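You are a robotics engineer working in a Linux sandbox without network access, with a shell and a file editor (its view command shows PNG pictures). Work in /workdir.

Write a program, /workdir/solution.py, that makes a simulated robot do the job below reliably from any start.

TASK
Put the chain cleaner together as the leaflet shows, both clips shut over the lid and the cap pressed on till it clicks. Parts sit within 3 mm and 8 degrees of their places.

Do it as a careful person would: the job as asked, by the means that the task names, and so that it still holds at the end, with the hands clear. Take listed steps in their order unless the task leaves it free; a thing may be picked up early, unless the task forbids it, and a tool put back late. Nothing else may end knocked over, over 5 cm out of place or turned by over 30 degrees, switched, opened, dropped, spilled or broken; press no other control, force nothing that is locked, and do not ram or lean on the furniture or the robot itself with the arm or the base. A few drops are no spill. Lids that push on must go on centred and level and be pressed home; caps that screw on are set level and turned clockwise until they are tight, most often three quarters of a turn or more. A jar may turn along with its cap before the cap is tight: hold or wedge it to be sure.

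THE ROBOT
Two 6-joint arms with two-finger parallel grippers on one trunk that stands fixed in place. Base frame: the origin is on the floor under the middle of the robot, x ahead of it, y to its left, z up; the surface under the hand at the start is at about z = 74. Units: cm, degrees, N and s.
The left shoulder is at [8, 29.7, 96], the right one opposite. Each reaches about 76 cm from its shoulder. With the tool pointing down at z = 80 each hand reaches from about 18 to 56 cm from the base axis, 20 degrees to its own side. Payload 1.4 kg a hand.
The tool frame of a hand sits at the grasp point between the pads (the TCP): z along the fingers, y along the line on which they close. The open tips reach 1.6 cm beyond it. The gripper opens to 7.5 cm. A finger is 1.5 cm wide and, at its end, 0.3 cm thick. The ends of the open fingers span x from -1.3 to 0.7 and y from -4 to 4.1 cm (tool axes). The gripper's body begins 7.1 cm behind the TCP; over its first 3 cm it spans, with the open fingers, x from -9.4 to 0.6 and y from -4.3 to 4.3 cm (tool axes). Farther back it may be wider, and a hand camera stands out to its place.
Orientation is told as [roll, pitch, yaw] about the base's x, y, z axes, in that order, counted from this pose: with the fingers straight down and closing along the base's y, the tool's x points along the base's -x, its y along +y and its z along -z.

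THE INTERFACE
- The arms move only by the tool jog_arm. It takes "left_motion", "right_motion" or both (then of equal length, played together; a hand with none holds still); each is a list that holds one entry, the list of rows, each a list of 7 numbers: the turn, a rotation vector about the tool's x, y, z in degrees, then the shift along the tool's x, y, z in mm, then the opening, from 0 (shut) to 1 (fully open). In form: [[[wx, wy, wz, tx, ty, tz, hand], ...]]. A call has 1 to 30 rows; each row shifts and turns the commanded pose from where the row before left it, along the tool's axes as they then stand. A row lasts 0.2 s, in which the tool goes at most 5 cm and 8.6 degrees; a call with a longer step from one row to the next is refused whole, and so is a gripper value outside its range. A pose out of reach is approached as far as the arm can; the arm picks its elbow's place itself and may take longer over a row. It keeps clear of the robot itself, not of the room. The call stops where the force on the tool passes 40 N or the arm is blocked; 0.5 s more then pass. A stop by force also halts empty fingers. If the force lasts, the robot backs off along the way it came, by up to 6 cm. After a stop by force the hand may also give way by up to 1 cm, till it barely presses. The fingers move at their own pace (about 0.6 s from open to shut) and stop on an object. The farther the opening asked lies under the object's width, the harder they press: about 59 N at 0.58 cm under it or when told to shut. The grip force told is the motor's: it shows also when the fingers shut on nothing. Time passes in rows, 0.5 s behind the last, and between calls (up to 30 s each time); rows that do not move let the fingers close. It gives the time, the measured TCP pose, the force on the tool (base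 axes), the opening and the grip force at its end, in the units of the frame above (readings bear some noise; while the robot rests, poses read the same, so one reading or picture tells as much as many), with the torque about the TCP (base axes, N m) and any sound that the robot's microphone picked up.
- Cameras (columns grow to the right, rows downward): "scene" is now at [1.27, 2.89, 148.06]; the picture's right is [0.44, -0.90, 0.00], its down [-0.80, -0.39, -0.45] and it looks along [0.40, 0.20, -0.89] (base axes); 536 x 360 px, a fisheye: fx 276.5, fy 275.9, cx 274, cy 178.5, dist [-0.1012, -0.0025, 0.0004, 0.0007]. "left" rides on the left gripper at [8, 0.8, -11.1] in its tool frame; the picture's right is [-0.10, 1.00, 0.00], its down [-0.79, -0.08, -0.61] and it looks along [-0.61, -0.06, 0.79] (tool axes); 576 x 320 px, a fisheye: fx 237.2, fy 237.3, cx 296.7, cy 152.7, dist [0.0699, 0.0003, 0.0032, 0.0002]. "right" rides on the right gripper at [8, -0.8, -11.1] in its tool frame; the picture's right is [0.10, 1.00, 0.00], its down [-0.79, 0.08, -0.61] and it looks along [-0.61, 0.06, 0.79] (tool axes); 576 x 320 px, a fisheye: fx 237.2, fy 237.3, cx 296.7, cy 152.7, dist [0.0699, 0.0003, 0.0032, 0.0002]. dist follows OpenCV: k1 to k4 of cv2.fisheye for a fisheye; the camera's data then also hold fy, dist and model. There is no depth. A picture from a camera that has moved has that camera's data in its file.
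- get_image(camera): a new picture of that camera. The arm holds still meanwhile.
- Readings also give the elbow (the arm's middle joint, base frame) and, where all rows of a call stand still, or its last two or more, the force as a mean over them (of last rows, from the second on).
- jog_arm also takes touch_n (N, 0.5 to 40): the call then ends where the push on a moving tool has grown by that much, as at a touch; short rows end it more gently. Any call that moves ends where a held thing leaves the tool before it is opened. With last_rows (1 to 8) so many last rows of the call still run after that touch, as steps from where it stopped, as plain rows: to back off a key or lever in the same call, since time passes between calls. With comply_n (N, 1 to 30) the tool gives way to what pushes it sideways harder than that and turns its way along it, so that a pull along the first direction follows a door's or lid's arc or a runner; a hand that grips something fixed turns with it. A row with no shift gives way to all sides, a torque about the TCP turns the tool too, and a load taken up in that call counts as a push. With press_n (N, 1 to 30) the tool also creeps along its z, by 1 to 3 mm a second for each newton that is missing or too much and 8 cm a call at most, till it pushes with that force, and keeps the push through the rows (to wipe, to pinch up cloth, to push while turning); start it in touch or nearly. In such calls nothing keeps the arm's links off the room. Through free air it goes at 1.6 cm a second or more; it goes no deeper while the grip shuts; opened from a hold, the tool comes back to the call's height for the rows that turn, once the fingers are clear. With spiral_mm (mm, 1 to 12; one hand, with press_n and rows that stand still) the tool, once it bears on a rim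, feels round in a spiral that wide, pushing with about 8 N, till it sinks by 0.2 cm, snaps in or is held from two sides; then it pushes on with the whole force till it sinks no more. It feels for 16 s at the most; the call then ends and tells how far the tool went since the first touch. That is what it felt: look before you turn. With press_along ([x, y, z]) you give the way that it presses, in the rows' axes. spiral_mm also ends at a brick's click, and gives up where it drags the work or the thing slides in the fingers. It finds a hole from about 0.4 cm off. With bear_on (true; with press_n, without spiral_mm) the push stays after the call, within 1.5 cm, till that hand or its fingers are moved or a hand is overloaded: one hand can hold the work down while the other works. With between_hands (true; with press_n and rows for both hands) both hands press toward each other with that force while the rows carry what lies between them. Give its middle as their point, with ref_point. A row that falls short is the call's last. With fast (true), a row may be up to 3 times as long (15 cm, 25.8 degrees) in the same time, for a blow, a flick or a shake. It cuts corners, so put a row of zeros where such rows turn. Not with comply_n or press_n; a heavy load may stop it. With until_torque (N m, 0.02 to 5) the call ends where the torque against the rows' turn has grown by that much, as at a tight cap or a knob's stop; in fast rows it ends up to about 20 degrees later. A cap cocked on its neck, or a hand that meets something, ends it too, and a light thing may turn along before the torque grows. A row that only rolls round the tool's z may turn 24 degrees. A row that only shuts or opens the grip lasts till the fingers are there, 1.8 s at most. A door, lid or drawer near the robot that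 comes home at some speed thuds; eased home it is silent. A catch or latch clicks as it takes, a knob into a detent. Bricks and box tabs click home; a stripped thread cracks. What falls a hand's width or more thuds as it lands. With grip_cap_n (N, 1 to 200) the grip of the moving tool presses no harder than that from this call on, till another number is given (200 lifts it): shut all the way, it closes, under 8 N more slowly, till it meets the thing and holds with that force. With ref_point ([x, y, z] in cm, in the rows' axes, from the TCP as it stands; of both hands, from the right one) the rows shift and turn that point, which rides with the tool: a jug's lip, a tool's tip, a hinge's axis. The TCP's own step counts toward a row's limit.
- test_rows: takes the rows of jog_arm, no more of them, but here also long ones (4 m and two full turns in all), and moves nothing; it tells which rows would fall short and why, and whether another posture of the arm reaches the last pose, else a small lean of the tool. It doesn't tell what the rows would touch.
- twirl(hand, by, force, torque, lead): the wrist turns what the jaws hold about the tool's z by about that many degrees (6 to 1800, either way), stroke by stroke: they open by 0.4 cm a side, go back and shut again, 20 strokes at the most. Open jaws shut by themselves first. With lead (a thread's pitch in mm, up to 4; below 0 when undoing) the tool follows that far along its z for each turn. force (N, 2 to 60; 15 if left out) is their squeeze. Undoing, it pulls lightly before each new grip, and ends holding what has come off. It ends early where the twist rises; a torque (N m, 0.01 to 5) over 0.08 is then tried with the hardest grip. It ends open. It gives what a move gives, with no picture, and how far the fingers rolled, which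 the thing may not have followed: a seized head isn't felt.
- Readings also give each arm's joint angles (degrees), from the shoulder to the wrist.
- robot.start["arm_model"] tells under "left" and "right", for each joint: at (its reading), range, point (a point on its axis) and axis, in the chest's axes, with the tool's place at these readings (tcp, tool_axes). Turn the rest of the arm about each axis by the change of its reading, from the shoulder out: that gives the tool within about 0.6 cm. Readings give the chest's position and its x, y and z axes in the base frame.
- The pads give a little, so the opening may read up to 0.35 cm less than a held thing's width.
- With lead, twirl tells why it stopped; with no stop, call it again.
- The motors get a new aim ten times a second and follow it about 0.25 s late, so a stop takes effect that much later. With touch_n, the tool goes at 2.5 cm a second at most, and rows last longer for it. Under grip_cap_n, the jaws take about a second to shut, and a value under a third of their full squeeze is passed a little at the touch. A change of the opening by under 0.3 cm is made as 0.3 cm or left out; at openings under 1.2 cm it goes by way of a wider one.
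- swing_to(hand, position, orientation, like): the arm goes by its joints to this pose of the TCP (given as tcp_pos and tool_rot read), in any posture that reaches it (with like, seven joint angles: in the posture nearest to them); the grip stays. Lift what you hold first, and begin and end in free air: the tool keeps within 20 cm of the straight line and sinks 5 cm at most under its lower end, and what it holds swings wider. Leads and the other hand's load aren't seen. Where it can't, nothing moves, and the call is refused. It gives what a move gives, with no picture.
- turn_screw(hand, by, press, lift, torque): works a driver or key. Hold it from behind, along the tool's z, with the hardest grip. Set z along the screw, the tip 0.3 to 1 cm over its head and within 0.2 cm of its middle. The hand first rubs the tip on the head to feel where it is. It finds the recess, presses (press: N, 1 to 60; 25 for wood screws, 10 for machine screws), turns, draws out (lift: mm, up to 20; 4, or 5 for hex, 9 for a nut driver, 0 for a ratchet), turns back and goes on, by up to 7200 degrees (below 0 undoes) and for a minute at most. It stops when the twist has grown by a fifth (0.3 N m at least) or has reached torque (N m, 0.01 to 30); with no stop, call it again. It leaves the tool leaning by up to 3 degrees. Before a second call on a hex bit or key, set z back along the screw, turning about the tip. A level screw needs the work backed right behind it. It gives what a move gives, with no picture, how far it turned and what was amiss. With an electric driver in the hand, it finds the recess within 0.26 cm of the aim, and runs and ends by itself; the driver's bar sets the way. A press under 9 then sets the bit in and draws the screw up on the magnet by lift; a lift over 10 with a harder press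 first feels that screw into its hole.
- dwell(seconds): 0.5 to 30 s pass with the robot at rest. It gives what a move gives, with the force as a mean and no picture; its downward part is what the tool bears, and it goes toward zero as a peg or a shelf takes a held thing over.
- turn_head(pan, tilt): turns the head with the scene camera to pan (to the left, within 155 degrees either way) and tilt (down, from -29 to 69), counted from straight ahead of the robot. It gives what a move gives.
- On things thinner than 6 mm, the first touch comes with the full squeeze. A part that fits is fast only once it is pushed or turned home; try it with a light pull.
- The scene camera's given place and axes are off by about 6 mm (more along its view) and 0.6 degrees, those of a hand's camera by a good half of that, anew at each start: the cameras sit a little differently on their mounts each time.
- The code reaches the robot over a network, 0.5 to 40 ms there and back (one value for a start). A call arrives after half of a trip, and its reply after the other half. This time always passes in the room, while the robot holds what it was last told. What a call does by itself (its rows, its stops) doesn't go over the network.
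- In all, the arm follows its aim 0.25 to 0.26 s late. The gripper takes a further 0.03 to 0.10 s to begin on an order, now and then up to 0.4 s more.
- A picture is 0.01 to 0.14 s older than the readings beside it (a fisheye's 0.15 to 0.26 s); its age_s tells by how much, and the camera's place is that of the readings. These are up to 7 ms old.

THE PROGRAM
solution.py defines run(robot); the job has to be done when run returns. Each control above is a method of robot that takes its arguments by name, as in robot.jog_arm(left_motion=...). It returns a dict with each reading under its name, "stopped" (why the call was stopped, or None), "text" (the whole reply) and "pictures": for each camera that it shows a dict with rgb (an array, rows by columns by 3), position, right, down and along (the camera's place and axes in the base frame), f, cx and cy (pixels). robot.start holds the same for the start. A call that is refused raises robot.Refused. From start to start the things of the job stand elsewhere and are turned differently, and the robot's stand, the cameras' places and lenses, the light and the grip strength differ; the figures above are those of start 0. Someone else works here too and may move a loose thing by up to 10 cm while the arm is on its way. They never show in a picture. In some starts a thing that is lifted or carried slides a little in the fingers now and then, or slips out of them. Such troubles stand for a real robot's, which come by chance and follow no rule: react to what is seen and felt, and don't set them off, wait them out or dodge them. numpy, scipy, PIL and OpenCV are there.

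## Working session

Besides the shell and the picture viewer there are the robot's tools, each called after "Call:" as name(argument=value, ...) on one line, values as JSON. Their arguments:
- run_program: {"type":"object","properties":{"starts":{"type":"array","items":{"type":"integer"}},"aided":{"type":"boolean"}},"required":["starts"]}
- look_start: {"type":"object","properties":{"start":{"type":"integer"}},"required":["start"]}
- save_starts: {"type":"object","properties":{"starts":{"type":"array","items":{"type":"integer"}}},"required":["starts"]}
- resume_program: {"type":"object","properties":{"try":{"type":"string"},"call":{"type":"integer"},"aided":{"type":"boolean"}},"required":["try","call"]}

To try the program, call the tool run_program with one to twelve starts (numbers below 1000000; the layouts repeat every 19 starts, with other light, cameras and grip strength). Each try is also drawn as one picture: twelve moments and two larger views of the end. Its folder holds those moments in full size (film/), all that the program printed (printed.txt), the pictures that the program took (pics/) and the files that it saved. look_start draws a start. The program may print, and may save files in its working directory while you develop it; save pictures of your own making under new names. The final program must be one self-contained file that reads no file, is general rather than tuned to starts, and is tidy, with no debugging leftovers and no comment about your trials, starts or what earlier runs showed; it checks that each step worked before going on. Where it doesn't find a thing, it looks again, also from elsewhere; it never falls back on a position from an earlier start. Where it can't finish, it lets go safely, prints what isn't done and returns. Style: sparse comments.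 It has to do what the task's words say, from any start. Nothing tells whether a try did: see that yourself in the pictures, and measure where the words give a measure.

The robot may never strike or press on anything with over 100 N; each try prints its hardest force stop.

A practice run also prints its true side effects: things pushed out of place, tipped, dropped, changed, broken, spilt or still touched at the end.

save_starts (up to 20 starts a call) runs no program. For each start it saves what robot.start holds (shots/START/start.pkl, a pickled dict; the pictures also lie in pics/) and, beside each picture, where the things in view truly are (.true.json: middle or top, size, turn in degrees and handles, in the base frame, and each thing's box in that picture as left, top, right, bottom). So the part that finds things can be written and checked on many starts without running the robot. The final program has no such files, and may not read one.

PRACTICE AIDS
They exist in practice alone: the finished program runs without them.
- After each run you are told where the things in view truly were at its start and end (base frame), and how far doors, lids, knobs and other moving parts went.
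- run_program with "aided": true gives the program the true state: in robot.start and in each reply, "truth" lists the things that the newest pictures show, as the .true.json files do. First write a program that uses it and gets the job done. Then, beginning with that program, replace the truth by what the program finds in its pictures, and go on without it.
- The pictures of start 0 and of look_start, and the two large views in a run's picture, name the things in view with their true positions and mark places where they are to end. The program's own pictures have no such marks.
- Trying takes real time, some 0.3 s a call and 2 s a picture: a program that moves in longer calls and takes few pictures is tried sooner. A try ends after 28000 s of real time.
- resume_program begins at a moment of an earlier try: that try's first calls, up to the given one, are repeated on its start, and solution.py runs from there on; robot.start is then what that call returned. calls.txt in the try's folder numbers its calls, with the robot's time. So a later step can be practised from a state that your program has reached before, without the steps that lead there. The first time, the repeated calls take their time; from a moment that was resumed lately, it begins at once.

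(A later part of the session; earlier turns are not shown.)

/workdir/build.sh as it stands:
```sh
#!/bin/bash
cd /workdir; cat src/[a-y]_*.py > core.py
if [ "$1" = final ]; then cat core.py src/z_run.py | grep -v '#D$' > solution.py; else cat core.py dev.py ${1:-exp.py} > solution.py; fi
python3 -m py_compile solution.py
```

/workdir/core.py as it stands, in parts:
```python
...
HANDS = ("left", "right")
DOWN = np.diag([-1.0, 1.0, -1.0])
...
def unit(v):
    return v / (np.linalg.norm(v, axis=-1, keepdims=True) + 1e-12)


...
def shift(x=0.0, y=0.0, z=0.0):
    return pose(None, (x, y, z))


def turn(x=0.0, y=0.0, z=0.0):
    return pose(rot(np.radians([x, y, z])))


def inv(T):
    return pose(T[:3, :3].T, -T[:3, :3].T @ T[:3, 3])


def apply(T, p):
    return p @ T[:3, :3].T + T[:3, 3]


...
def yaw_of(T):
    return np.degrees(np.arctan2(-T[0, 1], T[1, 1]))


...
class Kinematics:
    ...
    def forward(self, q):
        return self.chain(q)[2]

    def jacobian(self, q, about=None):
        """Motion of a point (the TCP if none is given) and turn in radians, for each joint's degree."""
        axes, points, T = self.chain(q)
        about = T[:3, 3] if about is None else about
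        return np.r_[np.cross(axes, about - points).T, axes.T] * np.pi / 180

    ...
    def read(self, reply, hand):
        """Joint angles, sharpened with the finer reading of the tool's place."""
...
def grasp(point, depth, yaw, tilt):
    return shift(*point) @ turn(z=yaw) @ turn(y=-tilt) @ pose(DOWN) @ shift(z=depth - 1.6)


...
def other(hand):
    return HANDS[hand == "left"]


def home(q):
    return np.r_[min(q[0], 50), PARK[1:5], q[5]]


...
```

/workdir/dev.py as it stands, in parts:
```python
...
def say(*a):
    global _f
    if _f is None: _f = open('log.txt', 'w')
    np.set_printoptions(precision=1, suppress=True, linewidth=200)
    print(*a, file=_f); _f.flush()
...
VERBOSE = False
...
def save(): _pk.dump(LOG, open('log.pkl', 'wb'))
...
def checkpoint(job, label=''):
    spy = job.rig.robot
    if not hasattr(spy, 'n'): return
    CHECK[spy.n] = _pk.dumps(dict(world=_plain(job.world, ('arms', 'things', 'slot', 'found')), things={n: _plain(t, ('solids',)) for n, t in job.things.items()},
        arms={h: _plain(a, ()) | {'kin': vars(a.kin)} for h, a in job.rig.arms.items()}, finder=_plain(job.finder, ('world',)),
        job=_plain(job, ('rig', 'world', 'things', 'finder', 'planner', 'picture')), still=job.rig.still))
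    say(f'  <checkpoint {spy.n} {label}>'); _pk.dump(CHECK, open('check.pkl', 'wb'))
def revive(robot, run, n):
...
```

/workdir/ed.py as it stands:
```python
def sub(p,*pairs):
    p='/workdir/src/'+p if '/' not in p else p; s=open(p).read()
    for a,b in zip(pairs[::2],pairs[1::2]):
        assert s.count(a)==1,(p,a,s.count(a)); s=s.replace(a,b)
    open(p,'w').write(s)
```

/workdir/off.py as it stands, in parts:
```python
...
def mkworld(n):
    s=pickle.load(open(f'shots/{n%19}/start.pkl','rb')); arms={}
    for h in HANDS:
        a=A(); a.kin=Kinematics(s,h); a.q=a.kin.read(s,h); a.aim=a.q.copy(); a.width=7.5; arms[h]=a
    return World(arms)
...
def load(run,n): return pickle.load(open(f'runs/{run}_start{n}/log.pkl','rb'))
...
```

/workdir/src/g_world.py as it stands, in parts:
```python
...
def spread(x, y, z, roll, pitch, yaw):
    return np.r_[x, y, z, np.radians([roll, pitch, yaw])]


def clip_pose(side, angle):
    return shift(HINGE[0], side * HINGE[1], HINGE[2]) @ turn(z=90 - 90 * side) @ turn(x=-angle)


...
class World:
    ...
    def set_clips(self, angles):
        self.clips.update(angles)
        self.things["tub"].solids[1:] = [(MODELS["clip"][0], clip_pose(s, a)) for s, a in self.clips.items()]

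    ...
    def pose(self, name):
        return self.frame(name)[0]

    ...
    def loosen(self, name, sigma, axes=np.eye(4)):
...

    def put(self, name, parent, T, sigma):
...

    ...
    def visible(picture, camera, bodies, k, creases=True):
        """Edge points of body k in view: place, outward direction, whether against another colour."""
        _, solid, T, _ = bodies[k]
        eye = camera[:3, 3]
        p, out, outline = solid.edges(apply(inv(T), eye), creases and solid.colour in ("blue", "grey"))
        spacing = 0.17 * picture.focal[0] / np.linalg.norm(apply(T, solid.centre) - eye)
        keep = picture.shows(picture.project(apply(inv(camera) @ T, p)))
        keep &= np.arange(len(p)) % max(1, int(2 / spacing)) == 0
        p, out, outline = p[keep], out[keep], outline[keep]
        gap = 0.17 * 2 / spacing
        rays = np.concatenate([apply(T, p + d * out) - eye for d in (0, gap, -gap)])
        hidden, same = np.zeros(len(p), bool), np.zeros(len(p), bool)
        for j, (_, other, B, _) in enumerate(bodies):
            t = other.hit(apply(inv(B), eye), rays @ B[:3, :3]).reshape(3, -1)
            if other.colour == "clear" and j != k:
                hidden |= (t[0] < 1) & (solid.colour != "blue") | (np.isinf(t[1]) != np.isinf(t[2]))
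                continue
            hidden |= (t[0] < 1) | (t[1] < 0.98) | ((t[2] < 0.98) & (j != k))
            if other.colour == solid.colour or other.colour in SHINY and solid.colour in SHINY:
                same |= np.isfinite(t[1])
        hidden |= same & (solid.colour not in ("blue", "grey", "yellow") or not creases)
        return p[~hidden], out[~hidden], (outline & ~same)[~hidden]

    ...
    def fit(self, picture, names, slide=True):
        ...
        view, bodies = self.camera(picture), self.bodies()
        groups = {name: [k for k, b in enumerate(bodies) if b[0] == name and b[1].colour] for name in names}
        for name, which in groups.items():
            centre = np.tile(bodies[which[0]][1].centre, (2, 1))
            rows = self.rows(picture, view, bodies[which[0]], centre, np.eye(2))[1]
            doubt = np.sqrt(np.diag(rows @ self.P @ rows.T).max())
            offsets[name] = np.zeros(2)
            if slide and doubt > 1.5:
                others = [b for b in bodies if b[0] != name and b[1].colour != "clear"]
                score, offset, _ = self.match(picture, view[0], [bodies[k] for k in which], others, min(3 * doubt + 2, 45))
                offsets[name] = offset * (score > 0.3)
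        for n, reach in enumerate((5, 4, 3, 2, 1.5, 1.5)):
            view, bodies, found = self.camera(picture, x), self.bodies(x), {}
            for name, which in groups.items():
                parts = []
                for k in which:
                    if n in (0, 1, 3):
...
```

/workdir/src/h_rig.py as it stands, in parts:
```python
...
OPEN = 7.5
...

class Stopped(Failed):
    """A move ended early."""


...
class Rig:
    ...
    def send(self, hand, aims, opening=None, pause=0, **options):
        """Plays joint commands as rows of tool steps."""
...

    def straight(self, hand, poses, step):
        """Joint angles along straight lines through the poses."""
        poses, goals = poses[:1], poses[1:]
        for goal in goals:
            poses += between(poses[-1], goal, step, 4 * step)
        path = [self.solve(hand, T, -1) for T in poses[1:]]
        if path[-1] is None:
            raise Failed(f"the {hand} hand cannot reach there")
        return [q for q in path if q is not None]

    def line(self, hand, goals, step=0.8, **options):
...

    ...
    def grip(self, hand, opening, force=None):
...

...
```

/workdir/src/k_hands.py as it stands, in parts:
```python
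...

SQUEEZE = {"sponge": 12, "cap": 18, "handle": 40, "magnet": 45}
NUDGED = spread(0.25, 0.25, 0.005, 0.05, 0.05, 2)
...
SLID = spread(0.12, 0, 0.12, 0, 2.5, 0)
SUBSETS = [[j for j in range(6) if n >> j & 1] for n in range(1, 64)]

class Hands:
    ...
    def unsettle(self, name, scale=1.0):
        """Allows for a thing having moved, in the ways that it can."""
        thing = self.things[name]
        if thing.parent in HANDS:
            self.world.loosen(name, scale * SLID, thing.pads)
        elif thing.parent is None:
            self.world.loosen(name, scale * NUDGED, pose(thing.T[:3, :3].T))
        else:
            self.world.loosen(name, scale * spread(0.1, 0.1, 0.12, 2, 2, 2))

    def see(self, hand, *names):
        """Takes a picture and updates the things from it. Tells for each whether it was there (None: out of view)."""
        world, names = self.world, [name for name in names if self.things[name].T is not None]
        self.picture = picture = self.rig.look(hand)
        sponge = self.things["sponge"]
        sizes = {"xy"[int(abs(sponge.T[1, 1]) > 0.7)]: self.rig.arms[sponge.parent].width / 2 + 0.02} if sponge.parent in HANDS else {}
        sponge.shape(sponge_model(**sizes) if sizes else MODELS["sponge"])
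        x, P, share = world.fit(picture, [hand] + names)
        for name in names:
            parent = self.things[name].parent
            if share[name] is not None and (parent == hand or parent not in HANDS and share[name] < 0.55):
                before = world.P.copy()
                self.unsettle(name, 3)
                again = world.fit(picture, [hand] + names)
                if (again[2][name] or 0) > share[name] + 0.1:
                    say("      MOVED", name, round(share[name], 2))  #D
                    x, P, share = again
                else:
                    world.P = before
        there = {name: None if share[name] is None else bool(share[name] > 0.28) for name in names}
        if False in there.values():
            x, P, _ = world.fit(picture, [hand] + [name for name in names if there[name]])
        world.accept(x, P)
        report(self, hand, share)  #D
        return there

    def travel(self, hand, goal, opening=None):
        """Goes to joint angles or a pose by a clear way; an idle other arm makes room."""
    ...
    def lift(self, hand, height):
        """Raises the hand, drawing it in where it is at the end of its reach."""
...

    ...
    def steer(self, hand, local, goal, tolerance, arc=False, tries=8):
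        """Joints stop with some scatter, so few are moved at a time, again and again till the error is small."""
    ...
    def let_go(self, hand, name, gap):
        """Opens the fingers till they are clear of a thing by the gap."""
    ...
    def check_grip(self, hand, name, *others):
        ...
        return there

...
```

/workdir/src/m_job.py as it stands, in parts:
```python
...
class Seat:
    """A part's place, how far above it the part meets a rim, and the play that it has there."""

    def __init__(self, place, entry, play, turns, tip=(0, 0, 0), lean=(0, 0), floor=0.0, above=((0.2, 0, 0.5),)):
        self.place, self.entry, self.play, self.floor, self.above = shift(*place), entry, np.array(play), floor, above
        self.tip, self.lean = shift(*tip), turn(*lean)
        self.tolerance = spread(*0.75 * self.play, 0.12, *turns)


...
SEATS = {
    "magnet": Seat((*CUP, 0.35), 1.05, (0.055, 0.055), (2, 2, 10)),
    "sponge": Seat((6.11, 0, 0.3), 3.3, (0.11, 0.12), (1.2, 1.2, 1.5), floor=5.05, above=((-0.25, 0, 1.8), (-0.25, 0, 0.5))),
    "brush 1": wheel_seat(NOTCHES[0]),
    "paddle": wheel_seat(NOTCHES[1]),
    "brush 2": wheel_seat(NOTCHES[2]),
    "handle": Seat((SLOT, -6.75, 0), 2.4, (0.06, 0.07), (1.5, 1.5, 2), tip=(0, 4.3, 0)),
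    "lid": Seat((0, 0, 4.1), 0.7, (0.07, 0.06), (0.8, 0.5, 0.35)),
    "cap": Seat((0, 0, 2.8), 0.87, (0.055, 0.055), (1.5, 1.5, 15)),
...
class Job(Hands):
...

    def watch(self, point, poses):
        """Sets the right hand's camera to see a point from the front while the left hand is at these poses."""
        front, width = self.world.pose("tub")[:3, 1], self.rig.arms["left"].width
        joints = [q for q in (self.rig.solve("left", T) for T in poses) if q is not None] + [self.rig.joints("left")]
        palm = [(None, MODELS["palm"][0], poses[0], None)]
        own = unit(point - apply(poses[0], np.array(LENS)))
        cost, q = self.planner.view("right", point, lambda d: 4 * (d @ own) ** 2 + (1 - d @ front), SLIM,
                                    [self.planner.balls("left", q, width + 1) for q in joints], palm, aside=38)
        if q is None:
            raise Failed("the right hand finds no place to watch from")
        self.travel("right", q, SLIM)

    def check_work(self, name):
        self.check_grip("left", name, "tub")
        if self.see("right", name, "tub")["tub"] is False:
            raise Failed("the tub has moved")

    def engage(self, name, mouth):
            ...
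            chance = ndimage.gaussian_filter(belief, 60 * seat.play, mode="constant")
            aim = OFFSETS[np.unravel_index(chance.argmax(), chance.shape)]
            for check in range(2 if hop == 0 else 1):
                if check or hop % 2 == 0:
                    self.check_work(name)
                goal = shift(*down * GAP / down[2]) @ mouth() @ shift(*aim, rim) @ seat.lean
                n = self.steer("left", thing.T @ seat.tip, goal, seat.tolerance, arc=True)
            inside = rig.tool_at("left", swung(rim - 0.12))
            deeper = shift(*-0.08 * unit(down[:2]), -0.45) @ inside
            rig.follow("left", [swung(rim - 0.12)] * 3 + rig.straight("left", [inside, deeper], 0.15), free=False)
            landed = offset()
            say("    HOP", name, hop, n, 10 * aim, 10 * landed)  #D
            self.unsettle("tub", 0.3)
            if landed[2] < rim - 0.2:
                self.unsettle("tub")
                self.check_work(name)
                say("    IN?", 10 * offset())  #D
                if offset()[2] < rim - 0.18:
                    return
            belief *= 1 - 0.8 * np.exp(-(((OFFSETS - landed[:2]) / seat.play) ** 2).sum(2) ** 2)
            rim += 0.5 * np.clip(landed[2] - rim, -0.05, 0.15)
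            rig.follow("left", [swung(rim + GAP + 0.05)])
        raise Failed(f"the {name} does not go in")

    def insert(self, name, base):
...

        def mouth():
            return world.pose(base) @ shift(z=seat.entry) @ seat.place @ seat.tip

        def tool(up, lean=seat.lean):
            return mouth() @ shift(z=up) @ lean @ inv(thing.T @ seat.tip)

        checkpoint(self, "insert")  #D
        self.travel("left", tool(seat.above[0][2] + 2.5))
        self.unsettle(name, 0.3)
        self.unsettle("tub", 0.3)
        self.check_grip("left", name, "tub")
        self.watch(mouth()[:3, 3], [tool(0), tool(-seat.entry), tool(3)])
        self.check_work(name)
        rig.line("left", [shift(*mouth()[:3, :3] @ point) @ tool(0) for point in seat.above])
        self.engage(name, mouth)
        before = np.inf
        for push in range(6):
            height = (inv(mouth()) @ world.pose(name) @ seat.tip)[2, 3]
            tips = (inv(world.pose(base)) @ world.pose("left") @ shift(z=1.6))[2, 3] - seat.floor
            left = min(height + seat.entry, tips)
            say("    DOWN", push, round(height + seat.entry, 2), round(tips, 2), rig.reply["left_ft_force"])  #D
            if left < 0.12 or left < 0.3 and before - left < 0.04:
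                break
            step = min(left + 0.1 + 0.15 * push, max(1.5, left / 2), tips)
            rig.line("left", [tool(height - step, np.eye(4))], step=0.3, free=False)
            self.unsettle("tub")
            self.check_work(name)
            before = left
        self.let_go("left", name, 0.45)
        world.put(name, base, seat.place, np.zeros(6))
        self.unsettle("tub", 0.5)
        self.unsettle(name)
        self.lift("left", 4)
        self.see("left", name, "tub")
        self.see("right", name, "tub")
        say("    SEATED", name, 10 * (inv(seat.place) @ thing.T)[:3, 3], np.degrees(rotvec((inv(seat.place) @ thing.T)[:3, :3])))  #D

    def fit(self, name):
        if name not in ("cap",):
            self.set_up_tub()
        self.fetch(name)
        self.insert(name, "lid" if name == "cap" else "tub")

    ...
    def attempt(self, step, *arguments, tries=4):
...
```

Call:
resume_program(try="023_start0", call=351, aided=true)

```text
start 0: the program ran to its end; ended at 800 s after 198 calls; force stops 0; side effects: none; picture: runs/024_start0/film.png
truly, at the start (base frame, cm): blue cleaner tub middle [35.6, 14.5, 76.4], turned 1.0 degrees; round magnet middle [36.9, -6.6, 75.1], turned 162.0 degrees; yellow sponge middle [43.8, 22.3, 76.7], turned 58.0 degrees; brush wheel middle [55.5, 6.9, 75.6], turned 132.0 degrees; paddle wheel middle [41.3, 5.8, 75.6], turned -117.0 degrees; brush wheel middle [50.1, 13.8, 75.6], turned -174.0 degrees; clear cleaner lid middle [47.4, -9.5, 75.8], turned -118.0 degrees; black handle middle [34.4, 28.0, 75.1], turned 6.0 degrees; orange filler cap middle [35.3, 8.2, 74.6], turned -102.0 degrees; back orange clip middle [36.4, 19.6, 77.6], turned to 80.0 degrees (shut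 0.0, open 80.0); front orange clip middle [36.5, 11.6, 77.6], turned to 80.0 degrees (shut 0.0, open 80.0); twenty-one tooth sprocket middle [23.9, -24.6, 77.7], turned -107.0 degrees; sixteen tooth sprocket middle [35.1, -24.4, 77.7], turned -119.0 degrees; thirteen tooth sprocket middle [44.5, -25.2, 77.7], turned -112.0 degrees; scrap tray middle [47.2, 40.8, 75.1], turned -90.0 degrees; fifteen tooth sprocket middle [34.1, -34.4, 77.7], turned -83.0 degrees
truly, at the end (base frame, cm): blue cleaner tub middle [35.4, 18.8, 76.4], turned -20.0 degrees; round magnet middle [39.9, 14.9, 75.5], turned 21.0 degrees; yellow sponge middle [41.6, 17.8, 77.1], turned -20.0 degrees; brush wheel middle [38.4, 18.8, 78.1], turned 160.0 degrees; paddle wheel middle [34.8, 20.1, 78.1], turned -20.0 degrees; brush wheel middle [31.1, 21.5, 78.1], turned 160.0 degrees; clear cleaner lid middle [35.8, 19.8, 80.1], turned 160.0 degrees; black handle middle [30.2, 14.5, 76.5], turned -18.0 degrees; orange filler cap middle [41.7, 31.2, 74.6], turned -16.0 degrees; back orange clip middle [38.0, 23.3, 77.6], turned to 81.2 degrees (shut 0.0, open 80.0); front orange clip middle [35.2, 15.8, 77.6], turned to 81.6 degrees (shut 0.0, open 80.0); scrap tray middle [47.2, 40.8, 75.1], turned -90.0 degrees; new seal middle [43.7, 49.5, 74.5], turned -90.0 degrees; sixteen tooth sprocket middle [35.1, -24.4, 77.7], turned -119.0 degrees; leaflet middle [75.0, 9.1, 87.3], turned -95.0 degrees; thirteen tooth sprocket middle [44.5, -25.2, 77.7], turned -112.0 degrees
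truly, parts that move: back orange clip turns from 0 (shut) to 80 (open) degrees: 80 at the start, 80 to 81.2 on the way, 81.2 at the end; front orange clip turns from 0 (shut) to 80 (open) degrees: 80 at the start, 80 to 81.6 on the way, 81.6 at the end
```

```bash
cd /workdir; grep -v '\] l .*rel.err\|identify\|view' runs/024_start0/log.txt | cut -c1-130
```

```text
STEP fit ('handle',) 0
  <checkpoint 351 >
  move tub left 0.0 [35.6 19.2] -20
      [357] l tub 0.72 err [-5.4 -3.4 -0.1] -0.8
      [359] l tub 0.75 err [-5.5 -3.4 -0.1] -0.8
      [361] l tub 0.77 err [-5.4 -3.3 -0.1] -0.8
    took tub width 4.37 17.6
      [363] l tub 0.75 err [-5.6 -3.8 -0.1] -0.7
      [365] l tub 0.91 err [-5.7 -3.9 -0.1] -0.7
      [369] l tub 0.89 err [-4.4 -3.9  0. ] 0.1
      [374] l tub 0.68 err [-4.8 -3.1 -0. ] 0.1
      [376] l handle 0.87 err [-6.3 -3.1  0.5] -0.2
      [378] l handle 0.87 err [-6.4 -3.2  0.5] -0.2
      [380] l handle 0.71 err [-6.4 -3.4  0.5] -0.3
    took handle width 2.12 34.4
      [387] l handle 0.72 err [-5.2 -3.   0.7] -0.2
      [389] l handle 0.79 err [-5.8 -3.9  0.5] -0.2
  <checkpoint 389 insert>
      [398] r handle 0.78 tub 0.80 rel.err [-1.1 -0.7  0.4] -0.4 true [-0.8  1.6 51.5] y0 t1
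      MOVED handle 0.36
      [401] r handle 0.79 tub 0.79 rel.err [-0.5 -0.4 -0.5] -0.1 true [ 0.2  1.9 36.5] y0 t15
      MOVED handle 0.09
      [411] r handle 0.49 tub 0.78 rel.err [ 0.7  1.1 -3.9] -0.2 true [ 1.6  6.7 29.5] y0 t26
    HOP handle 0 8 [0. 0.] [ 3.5  1.4 -5.2]
      MOVED handle 0.02
      [422] r handle 0.09 tub 0.80 rel.err [-0.3  1.  -4.9] -0.2 true [ 5.9  0.8 22.5] y2 t33
    IN? [ 4.   2.  -5.4]
    DOWN 0 1.86 2.42 [-0.8, -0.7, 1.3]
      MOVED handle 0.05
      [425] r handle 0.23 tub 0.86 rel.err [-0.2  0.2 -4.4] -0.3 true [ 6.6 -1.1 14.5] y1 t21
    DOWN 1 0.86 1.69 [0.1, 3.1, 4.3]
      [428] r handle 0.19 tub 0.89 rel.err [-0.4  0.8 -5.4] 0.5 true [ 6.9 -2.  13.5] y1 t18
    DOWN 2 0.66 1.49 [3.2, 3.9, 9.9]
      [431] r handle 0.23 tub 0.88 rel.err [-0.4  0.7 -5.5] 0.3 true [ 6.9 -2.  13.5] y1 t18
    DOWN 3 0.65 1.49 [0.2, 4.7, 11.4]
      [434] r handle 0.28 tub 0.84 rel.err [-0.2  0.7 -5.5] 0.2 true [ 6.9 -2.  13.5] y1 t18
    DOWN 4 0.65 1.49 [-0.2, 4.4, 14.6]
      [437] r handle 0.23 tub 0.82 rel.err [-0.1  0.5 -5.5] 0.0 true [ 6.9 -2.  13.5] y1 t18
    DOWN 5 0.65 1.49 [-2.8, 4.1, 15.5]
      [440] r handle 0.25 tub 0.85 rel.err [-0.   0.6 -5.6] 0.2 true [ 6.9 -2.  13.5] y1 t18
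      MOVED handle 0.13
      [444] r handle 0.44 tub 0.79 rel.err [-6.7  1.2 -9.6] 4.3 true [ 6.9 -2.  13.5] y1 t18
    SEATED handle [-0.2  1.5  4.4] [10.8  0.3  5.2]
STEP fit ('lid',) 0
  <checkpoint 444 >
  move lid right 0.1 [31.5  1. ] 0
      [448] r lid 0.98 err [-5.2 -4.6  0.6] 0.3
      [450] r lid 0.79 err [-4.8 -4.5  0.6] 0.2
      [452] r lid 0.77 err [-4.4 -4.8  0.6] 0.2
    took lid width 4.37 18.1
      [455] r lid 0.85 err [-5.  -4.6 -0.3] 0.3
      [457] r lid 0.84 err [-5.  -3.6  0.5] 0.3
      MOVED lid 0.45
      [467] r lid 0.82 err [-4.8 -4.3 -0. ] 0.1
      [472] r lid 0.78 tub 0.81 err [-5.3 -3.8  0.5] 0.3
      route left -1.2 31 -10.0
      [484] l lid 0.77 tub 0.79 err [-5.2 -3.9  0.5] 0.3
      [486] l lid 0.95 tub 0.79 err [-5.1 -3.8  0.5] 0.3
      [489] l lid 0.73 tub 0.77 err [-5.  -3.9  0.5] 0.2
    took lid width 4.37 18.2
      [494] l lid 0.72 err [-4.9 -4.4 -0.4] 0.4
      [496] l lid 0.74 err [-4.7 -4.3  0.4] 0.4
  <checkpoint 496 insert>
      [503] r lid 0.76 tub 0.73 rel.err [ 1.   1.5 -0.1] 0.1 true [-2.2  1.  33.5] y0 t0
      [506] r lid 0.80 tub 0.69 rel.err [ 0.1  2.2 -0.4] 0.4 true [ 1.  -2.1 10.5] y0 t1
      [511] r lid 0.81 tub 0.75 rel.err [ 0.3  1.8 -0.5] 0.0 true [ 2.  -1.8 10.5] y0 t1
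    HOP lid 0 1 [0. 0.] [ 0.5  0.6 -0.4]
    HOP lid 1 3 [-0.1 -0.1] [-0.4 -0.2 -0.6]
      [521] r lid 0.82 tub 0.78 rel.err [0.2 0.6 0.3] -0.1 true [ 2.9 -1.4 12.5] y0 t1
    HOP lid 2 5 [ 0.2 -0.1] [ 0.4 -1.  -0.5]
    HOP lid 3 8 [0.1 0. ] [-1.3 -0.2 -4.3]
      [539] r lid 0.91 tub 0.64 rel.err [-0.5  1.3  0.2] -0.3 true [ 0.3 -0.2  2.5] y0 t1
    IN? [-0.5  1.2 -4.4]
    DOWN 0 0.26 5.81 [-3.0, 0.4, -0.6]
      [542] r lid 0.92 tub 0.65 rel.err [-0.6  1.2  0.3] -0.1 true [ 0.3 -0.2  1.5] y0 t0
    DOWN 1 0.17 5.7 [0.9, 0.5, 0.1]
      [545] r lid 0.91 tub 0.66 rel.err [-0.6  1.4 -0.5] 0.1 true [ 0.3 -0.2  1.5] y0 t0
    DOWN 2 0.09 5.62 [-0.1, -0.5, 0.3]
      [549] r lid 0.90 tub 0.65 rel.err [-0.6  1.6 -0.6] 0.3 true [ 0.3 -0.2  1.5] y0 t0
    SEATED lid [-0.4  1.5  0.9] [0.4 0.3 0.3]
  <checkpoint 549 end>
```

```bash
cd /workdir && grep 'lid 0' runs/024_start0/log.txt | grep '\] l' | cut -c1-130; export OMP_NUM_THREADS=1 OPENBLAS_NUM_THREADS=1 && python3 show.py 024 0 lid,tub,+25 3 502 503 548 549
```

```text
      [484] l lid 0.77 tub 0.79 err [-5.2 -3.9  0.5] 0.3
      [486] l lid 0.95 tub 0.79 err [-5.1 -3.8  0.5] 0.3
      [489] l lid 0.73 tub 0.77 err [-5.  -3.9  0.5] 0.2
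      [494] l lid 0.72 err [-4.9 -4.4 -0.4] 0.4
      [496] l lid 0.74 err [-4.7 -4.3  0.4] 0.4
      [498] l lid 0.72 tub 0.18 rel.err [ 2.   1.4 -0.5] -0.1 true [-2.2  1.  33.5] y0 t0
      [502] l lid 0.71 tub 0.18 rel.err [ 2.   1.3 -0.3] -0.1 true [-2.2  1.  33.5] y0 t0
      [505] l lid 0.66 tub 0.19 rel.err [-0.2  2.1 -0.4] 0.3 true [ 1.  -2.1 10.5] y0 t1
      [510] l lid 0.66 tub 0.19 rel.err [ 0.   1.8 -0.4] -0.0 true [ 2.  -1.8 10.5] y0 t1
      [520] l lid 0.66 tub 0.30 rel.err [0.1 0.5 0.2] -0.1 true [ 2.9 -1.4 12.5] y0 t1
      [538] l lid 0.71 tub 0.17 rel.err [-1.3 -0.1  0.2] -0.5 true [ 0.3 -0.2  2.5] y0 t1
      [541] l lid 0.71 tub 0.16 rel.err [-0.3  0.8  0.4] -0.1 true [ 0.3 -0.2  1.5] y0 t0
      [544] l lid 0.71 tub 0.14 rel.err [-0.7  1.  -0.6] 0.1 true [ 0.3 -0.2  1.5] y0 t0
      [548] l lid 0.96 tub 0.24 rel.err [-0.2  0.8 -0.4] 0.2 true [ 0.3 -0.2  1.5] y0 t0
```

View /workdir/tmp/s.png

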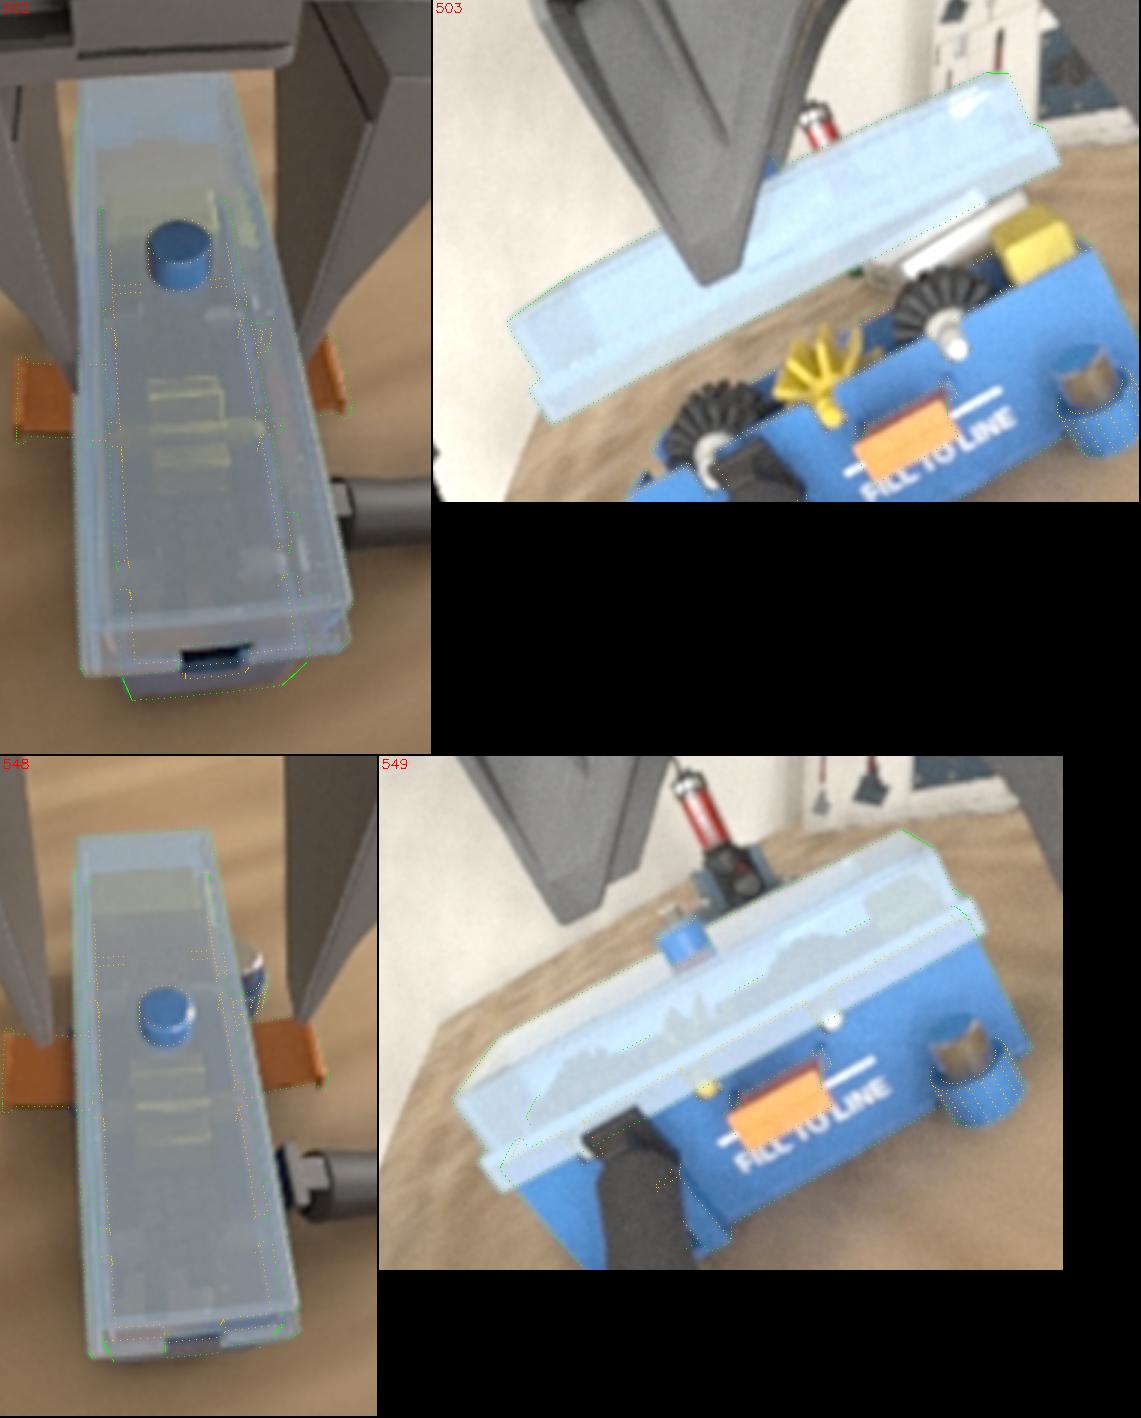

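```bash
cd /workdir && export OMP_NUM_THREADS=1 OPENBLAS_NUM_THREADS=1 && python3 - <<'E'
from off import *
w=mkworld(0); k=w.arms['left'].kin; X=[];Y=[]
for run in ('023','024','022','020','021'):
  try: L=load(run,0)
  except: continue
  for e in L:
    if e[0]=='go' and e[1]=='jog_arm':
        r=e[2]; q=k.read(r,'left'); J=k.jacobian(q)*180/np.pi
        tau=J[:3].T@np.array(r['left_ft_force'])/100+J[3:].T@np.array(r['left_torque'])
        X.append(e[3]['left']-q); Y.append(tau)
        if run=='024' and 420<e[4]<441: print(e[4],X[-1],tau,r['left_ft_force'],r['left_torque'])
X=np.array(X);Y=np.array(Y); ok=np.abs(X).max(1)<12
for j in range(6):
    a=np.polyfit(X[ok,j],Y[ok,j],1); print(j,a,np.corrcoef(X[ok,j],Y[ok,j])[0,1],X[ok,j].std())
E
```

```text
423 [ 0.941  1.049  0.724 -0.847  1.592  0.259] [-0.792 -0.829 -0.129  0.308  0.124  0.108] [0.1, 3.1, 4.3] [-0.14, 0.16, 0.02]
426 [ 1.081  1.76   1.043 -1.938  1.481 -0.266] [-1.432 -2.679 -2.05  -0.263  0.289 -0.002] [3.2, 3.9, 9.9] [-0.07, 0.26, -0.02]
429 [ 1.052  2.005  1.209 -2.381  1.495 -0.082] [-1.199 -2.658 -1.131  0.283  0.134  0.091] [0.2, 4.7, 11.4] [-0.14, 0.11, 0.02]
432 [ 1.044  2.291  1.26  -2.688  1.511 -0.085] [-1.054 -3.378 -1.491  0.373 -0.025  0.126] [-0.2, 4.4, 14.6] [-0.07, 0.18, 0.01]
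435 [ 1.05   2.594  1.318 -3.049  1.565 -0.076] [-0.593 -3.219 -0.699  0.862 -0.219  0.224] [-2.8, 4.1, 15.5] [-0.01, 0.12, 0.03]
438 [ 0.99   2.887  1.359 -3.433  1.538  0.057] [-1.041 -4.209 -2.335  0.068 -0.07  -0.009] [0.7, 4.1, 16.9] [-0.06, 0.14, -0.07]
0 [-0.092  0.003] -0.18912154649294538 0.6195750791636703
1 [-0.662 -0.004] -0.5020253457249509 0.5671048023112556
2 [-0.505  0.163] -0.42981393508126486 0.8293355360199541
3 [0.145 0.131] 0.25674900279862956 1.1563876896174101
4 [-0.057 -0.016] -0.2109554156577256 0.45403638948266084
5 [0.029 0.02 ] 0.30965485620319033 0.9500703243642892
```

```bash
cd /workdir && python3 - <<'E'
from ed import sub
sub('g_world.py',
'''            if other.colour == "clear" and j != k:
                hidden |= (t[0] < 1) & (solid.colour != "blue") | (np.isinf(t[1]) != np.isinf(t[2]))
                continue
''','',
'''others = [b for b in bodies if b[0] != name and b[1].colour != "clear"]''','''others = [b for b in bodies if b[0] != name]''')
sub('h_rig.py',
'''

class Stopped(Failed):''','''STIFFNESS = np.array([80, 80, 80, 10, 10, 10.0])  # N m / rad


class Stopped(Failed):''',
'''    def straight(self, hand, poses, step):''','''    def bear_down(self, hand, force, local):
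        """Pushes straight down with a point on the tool, by commanding the joints past where they are."""
        arm = self.arms[hand]
        point = apply(arm.kin.forward(arm.q), np.array(local))
        give = np.degrees(arm.kin.jacobian(arm.q, point)[2] * -force * 1.8 / np.pi / STIFFNESS)
        aim = arm.q + give + arm.lag.mean(0) + np.clip(give, -1, 1) * (arm.lag[1] - arm.lag[0]) / 2
        self.send(hand, np.linspace(arm.aim, aim, 5)[1:], pause=4)

    def straight(self, hand, poses, step):''')
sub('k_hands.py',
'"handle": 40,','"handle": 55,',
'''            self.world.loosen(name, scale * SLID, thing.pads)
''','''            self.world.loosen(name, scale * (SWUNG if name == "handle" else SLID), thing.pads)
''',
'''SUBSETS =''','''SWUNG = spread(0.08, 0, 0.08, 0, 6, 0)
SUBSETS =''',
'''            parent = self.things[name].parent
            if share[name] is not None and (parent == hand or parent not in HANDS and share[name] < 0.55):''',
'''            if share[name] is not None and (self.things[name].parent == hand or share[name] < 0.55):''')
sub('m_job.py',
'''tip=(0, 0, 0), lean=(0, 0), floor=0.0, above=((0.2, 0, 0.5),)):''','''tip=(0, 0, 0), lean=(0, 0), floor=0.0, above=((0.2, 0, 0.5),), sight=(0, 1, 0), dip=0.45):''',
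'''        self.tip, self.lean = shift(*tip), turn(*lean)
''','''        self.tip, self.lean, self.sight, self.dip = shift(*tip), turn(*lean), sight, dip
''',
'''(1.5, 1.5, 2), tip=(0, 4.3, 0)),''','''(1.5, 1.5, 2), tip=(0, 4.3, 0),
                   above=((0, -0.6, 1.5), (0, -0.6, 0.6), (0.2, -0.05, 0.5)), sight=(-0.75, 0.65, 0), dip=0.3),''',
'Seat((0, 0, 4.1), 0.7, (0.07','Seat((0, 0, 4.25), 0.55, (0.07',
'(0.8, 0.5, 0.35)),','(0.8, 0.5, 0.35), dip=0.35),',
'''    def watch(self, point, poses):''','''    def watch(self, point, poses, sight=(0, 1, 0)):''',
'''front, width = self.world.pose("tub")[:3, 1], ''','''front, width = self.world.pose("tub")[:3, :3] @ sight, ''',
'''        self.check_grip("left", name, "tub")
        if self.see("right", name, "tub")["tub"] is False:''','''        work = ["tub"] + ["lid"] * (name == "cap")
        self.check_grip("left", name, *work)
        if self.see("right", name, *work)["tub"] is False:''',
'unit(down[:2]), -0.45)','unit(down[:2]), -seat.dip)',
'''                self.unsettle("tub")
                self.check_work(name)
                say("    IN?"''','''                self.unsettle("tub")
                self.unsettle(name, 0.5)
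                self.check_work(name)
                say("    IN?"''',
'''        self.travel("left", tool(seat.above[0][2] + 2.5))
''','''        self.travel("left", shift(*mouth()[:3, :3] @ seat.above[0]) @ tool(2.5))
''',
'''[tool(0), tool(-seat.entry), tool(3)])''','''[tool(0), tool(-seat.entry), tool(3)], seat.sight)''',
'''            self.unsettle("tub")
            self.check_work(name)
            before = left
''','''            self.unsettle("tub")
            self.unsettle(name, 0.3)
            self.check_work(name)
            before = left
''',
'''        self.let_go("left", name, 0.45)
''','''        if name == "cap":
            rig.bear_down("left", 10, (0, 0, 1))
            rig.bear_down("left", 0, (0, 0, 1))
        self.let_go("left", name, 0.45)
''',
'''    def fit(self, name):''','''    def press(self, name, point, yaw, forces):
        """Presses on a fitted part with the shut fingers, harder and harder till it clicks."""
        rig, world, tips = self.rig, self.world, shift(z=1.6)

        def goal(up):
            return shift(*apply(world.pose(name), np.array(point)) + (0, 0, up)) @ turn(z=yaw_of(world.pose("tub")) + yaw) @ pose(DOWN)

        self.travel("left", goal(3) @ inv(tips), 0)
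        self.see("left", name, "tub")
        rig.line("left", [goal(0.7) @ inv(tips)])
        self.see("left", name, "tub")
        self.see("right", name, "tub")
        self.steer("left", tips, goal(0.4), spread(0.12, 0.12, 0.2, 2, 2, 5), arc=True)
        rig.line("left", [goal(-0.1) @ inv(tips)], free=False)
        rig.heard = ""
        for force in forces:
            rig.bear_down("left", force, (0, 0, 1.6))
            say("    PRESS", force, rig.reply["left_ft_force"], 10 * (inv(goal(0)) @ world.pose("left") @ tips)[:3, 3], rig.heard)  #D
            if "click" in rig.heard:
                break
        rig.bear_down("left", 0, (0, 0, 1.6))
        self.lift("left", 3)
        self.unsettle("tub", 0.5)
        self.unsettle(name)
        self.see("left", name, "tub")
        self.see("right", name, "tub")

    def shut_clip(self, side):
        """Swings a clip up with one finger of the leaning hand, then squeezes it home."""
        rig, world = self.rig, self.world
        shut = 3.3 + (3.3 if world.clips[-side] < 5 else 2.48)

        def tool(angle, lean, out=0.0, back=0.0):
            lip = apply(clip_pose(side, angle), np.array([0, 0.6, 2.26]))
            return (world.pose("tub") @ shift(1.3, *lip[1:]) @ turn(x=-side * lean) @ pose(DOWN)
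                    @ shift(0, side * (out - OPEN / 2), -1.1 - back))

        self.travel("left", tool(80, 48, 0.7, 4), OPEN)
        self.see("left", "tub", "lid")
        rig.line("left", [tool(80, 48, 0.6, 1.5)])
        self.see("left", "tub", "lid")
        rig.line("left", [tool(80, 48, 0.5)])
        self.see("left", "tub", "lid")
        self.steer("left", shift(0, side * OPEN / 2, 1.1), tool(80, 48, 0.3) @ shift(0, side * OPEN / 2, 1.1), spread(0.25, 0.2, 0.2, 3, 3, 3), tries=4)
        for angle, lean in ((65, 45), (50, 38), (35, 28), (22, 15), (12, 0)):
            rig.line("left", [tool(angle, lean)], step=0.4, free=False)
            world.set_clips({side: angle})
            self.unsettle("tub", 0.5)
            self.see("left", "tub", "lid")
            self.see("right", "tub", "lid")
        rig.line("left", [world.pose("tub") @ grasp((1.1, side * (3.3 - shut / 2), 5.45), 0.5, 0, 0)], free=False)
        self.see("right", "tub", "lid")
        rig.heard = ""
        for force in (15, 25, 36, 48):
            rig.grip("left", 0, force)
            say("    CLIP", side, force, rig.arms["left"].width, rig.reply["left_grasp_force"], rig.heard)  #D
            if "click" in rig.heard:
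                break
        world.set_clips({side: 0})
        rig.grip("left", OPEN)
        self.lift("left", 4)
        self.unsettle("tub")
        self.see("left", "tub", "lid")
        self.see("right", "tub", "lid")

    def fit(self, name):''')
E
cat > exp_r.py <<'E'
def run(robot):
    global VERBOSE; VERBOSE=False
    job=revive(robot,'024_start0',549)
    try:
        job.world.put('lid','tub',SEATS['lid'].place,spread(.04,.04,.03,.2,.2,.2))
        for s in (1,-1):
            checkpoint(job,'clip'); job.shut_clip(s)
        job.attempt(job.fit,'cap',tries=1)
        checkpoint(job,'press'); job.press('cap',(0,0,1.26),0,(8,15,22,29,34))
        checkpoint(job,'end')
    except Exception: say(_tb.format_exc())
    save()
E
./build.sh exp_r.py
```

```text
(no output)
```

Call:
resume_program(try="024_start0", call=549, aided=true)

```text
start 0: the program ran to its end; ended at 996 s after 140 calls; force stops 0; side effects: none; picture: runs/025_start0/film.png
truly, at the start (base frame, cm): blue cleaner tub middle [35.6, 14.5, 76.4], turned 1.0 degrees; round magnet middle [36.9, -6.6, 75.1], turned 162.0 degrees; yellow sponge middle [43.8, 22.3, 76.7], turned 58.0 degrees; brush wheel middle [55.5, 6.9, 75.6], turned 132.0 degrees; paddle wheel middle [41.3, 5.8, 75.6], turned -117.0 degrees; brush wheel middle [50.1, 13.8, 75.6], turned -174.0 degrees; clear cleaner lid middle [47.4, -9.5, 75.8], turned -118.0 degrees; black handle middle [34.4, 28.0, 75.1], turned 6.0 degrees; orange filler cap middle [35.3, 8.2, 74.6], turned -102.0 degrees; back orange clip middle [36.4, 19.6, 77.6], turned to 80.0 degrees (shut 0.0, open 80.0); front orange clip middle [36.5, 11.6, 77.6], turned to 80.0 degrees (shut 0.0, open 80.0); twenty-one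 tooth sprocket middle [23.9, -24.6, 77.7], turned -107.0 degrees; sixteen tooth sprocket middle [35.1, -24.4, 77.7], turned -119.0 degrees; thirteen tooth sprocket middle [44.5, -25.2, 77.7], turned -112.0 degrees; scrap tray middle [47.2, 40.8, 75.1], turned -90.0 degrees; fifteen tooth sprocket middle [34.1, -34.4, 77.7], turned -83.0 degrees
truly, at the end (base frame, cm): blue cleaner tub middle [35.6, 18.7, 76.4], turned -20.0 degrees; round magnet middle [40.1, 14.8, 75.5], turned 21.0 degrees; yellow sponge middle [41.8, 17.7, 77.1], turned -19.0 degrees; brush wheel middle [38.6, 18.8, 78.1], turned 160.0 degrees; paddle wheel middle [34.9, 20.2, 78.1], turned -20.0 degrees; brush wheel middle [31.3, 21.5, 78.1], turned 137.0 degrees; clear cleaner lid middle [35.7, 19.8, 80.5], turned 160.0 degrees; black handle middle [30.0, 13.8, 76.4], turned -19.0 degrees; orange filler cap middle [35.6, 19.8, 82.3], turned -35.0 degrees; front orange clip middle [35.8, 16.7, 78.7], turned to 11.1 degrees (shut 0.0, open 80.0); back orange clip middle [37.7, 22.1, 78.7], turned to 4.9 degrees (shut 0.0, open 80.0); scrap tray middle [47.2, 40.8, 75.1], turned -90.0 degrees; new seal middle [43.7, 49.5, 74.5], turned -90.0 degrees; sixteen tooth sprocket middle [35.1, -24.4, 77.7], turned -119.0 degrees; leaflet middle [75.0, 9.1, 87.3], turned -95.0 degrees; thirteen tooth sprocket middle [44.5, -25.2, 77.7], turned -112.0 degrees
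truly, parts that move: back orange clip turns from 0 (shut) to 80 (open) degrees: 80 at the start, 4.7 to 81.2 on the way, 4.9 at the end; front orange clip turns from 0 (shut) to 80 (open) degrees: 80 at the start, 8 to 81.7 on the way, 11.1 at the end
```

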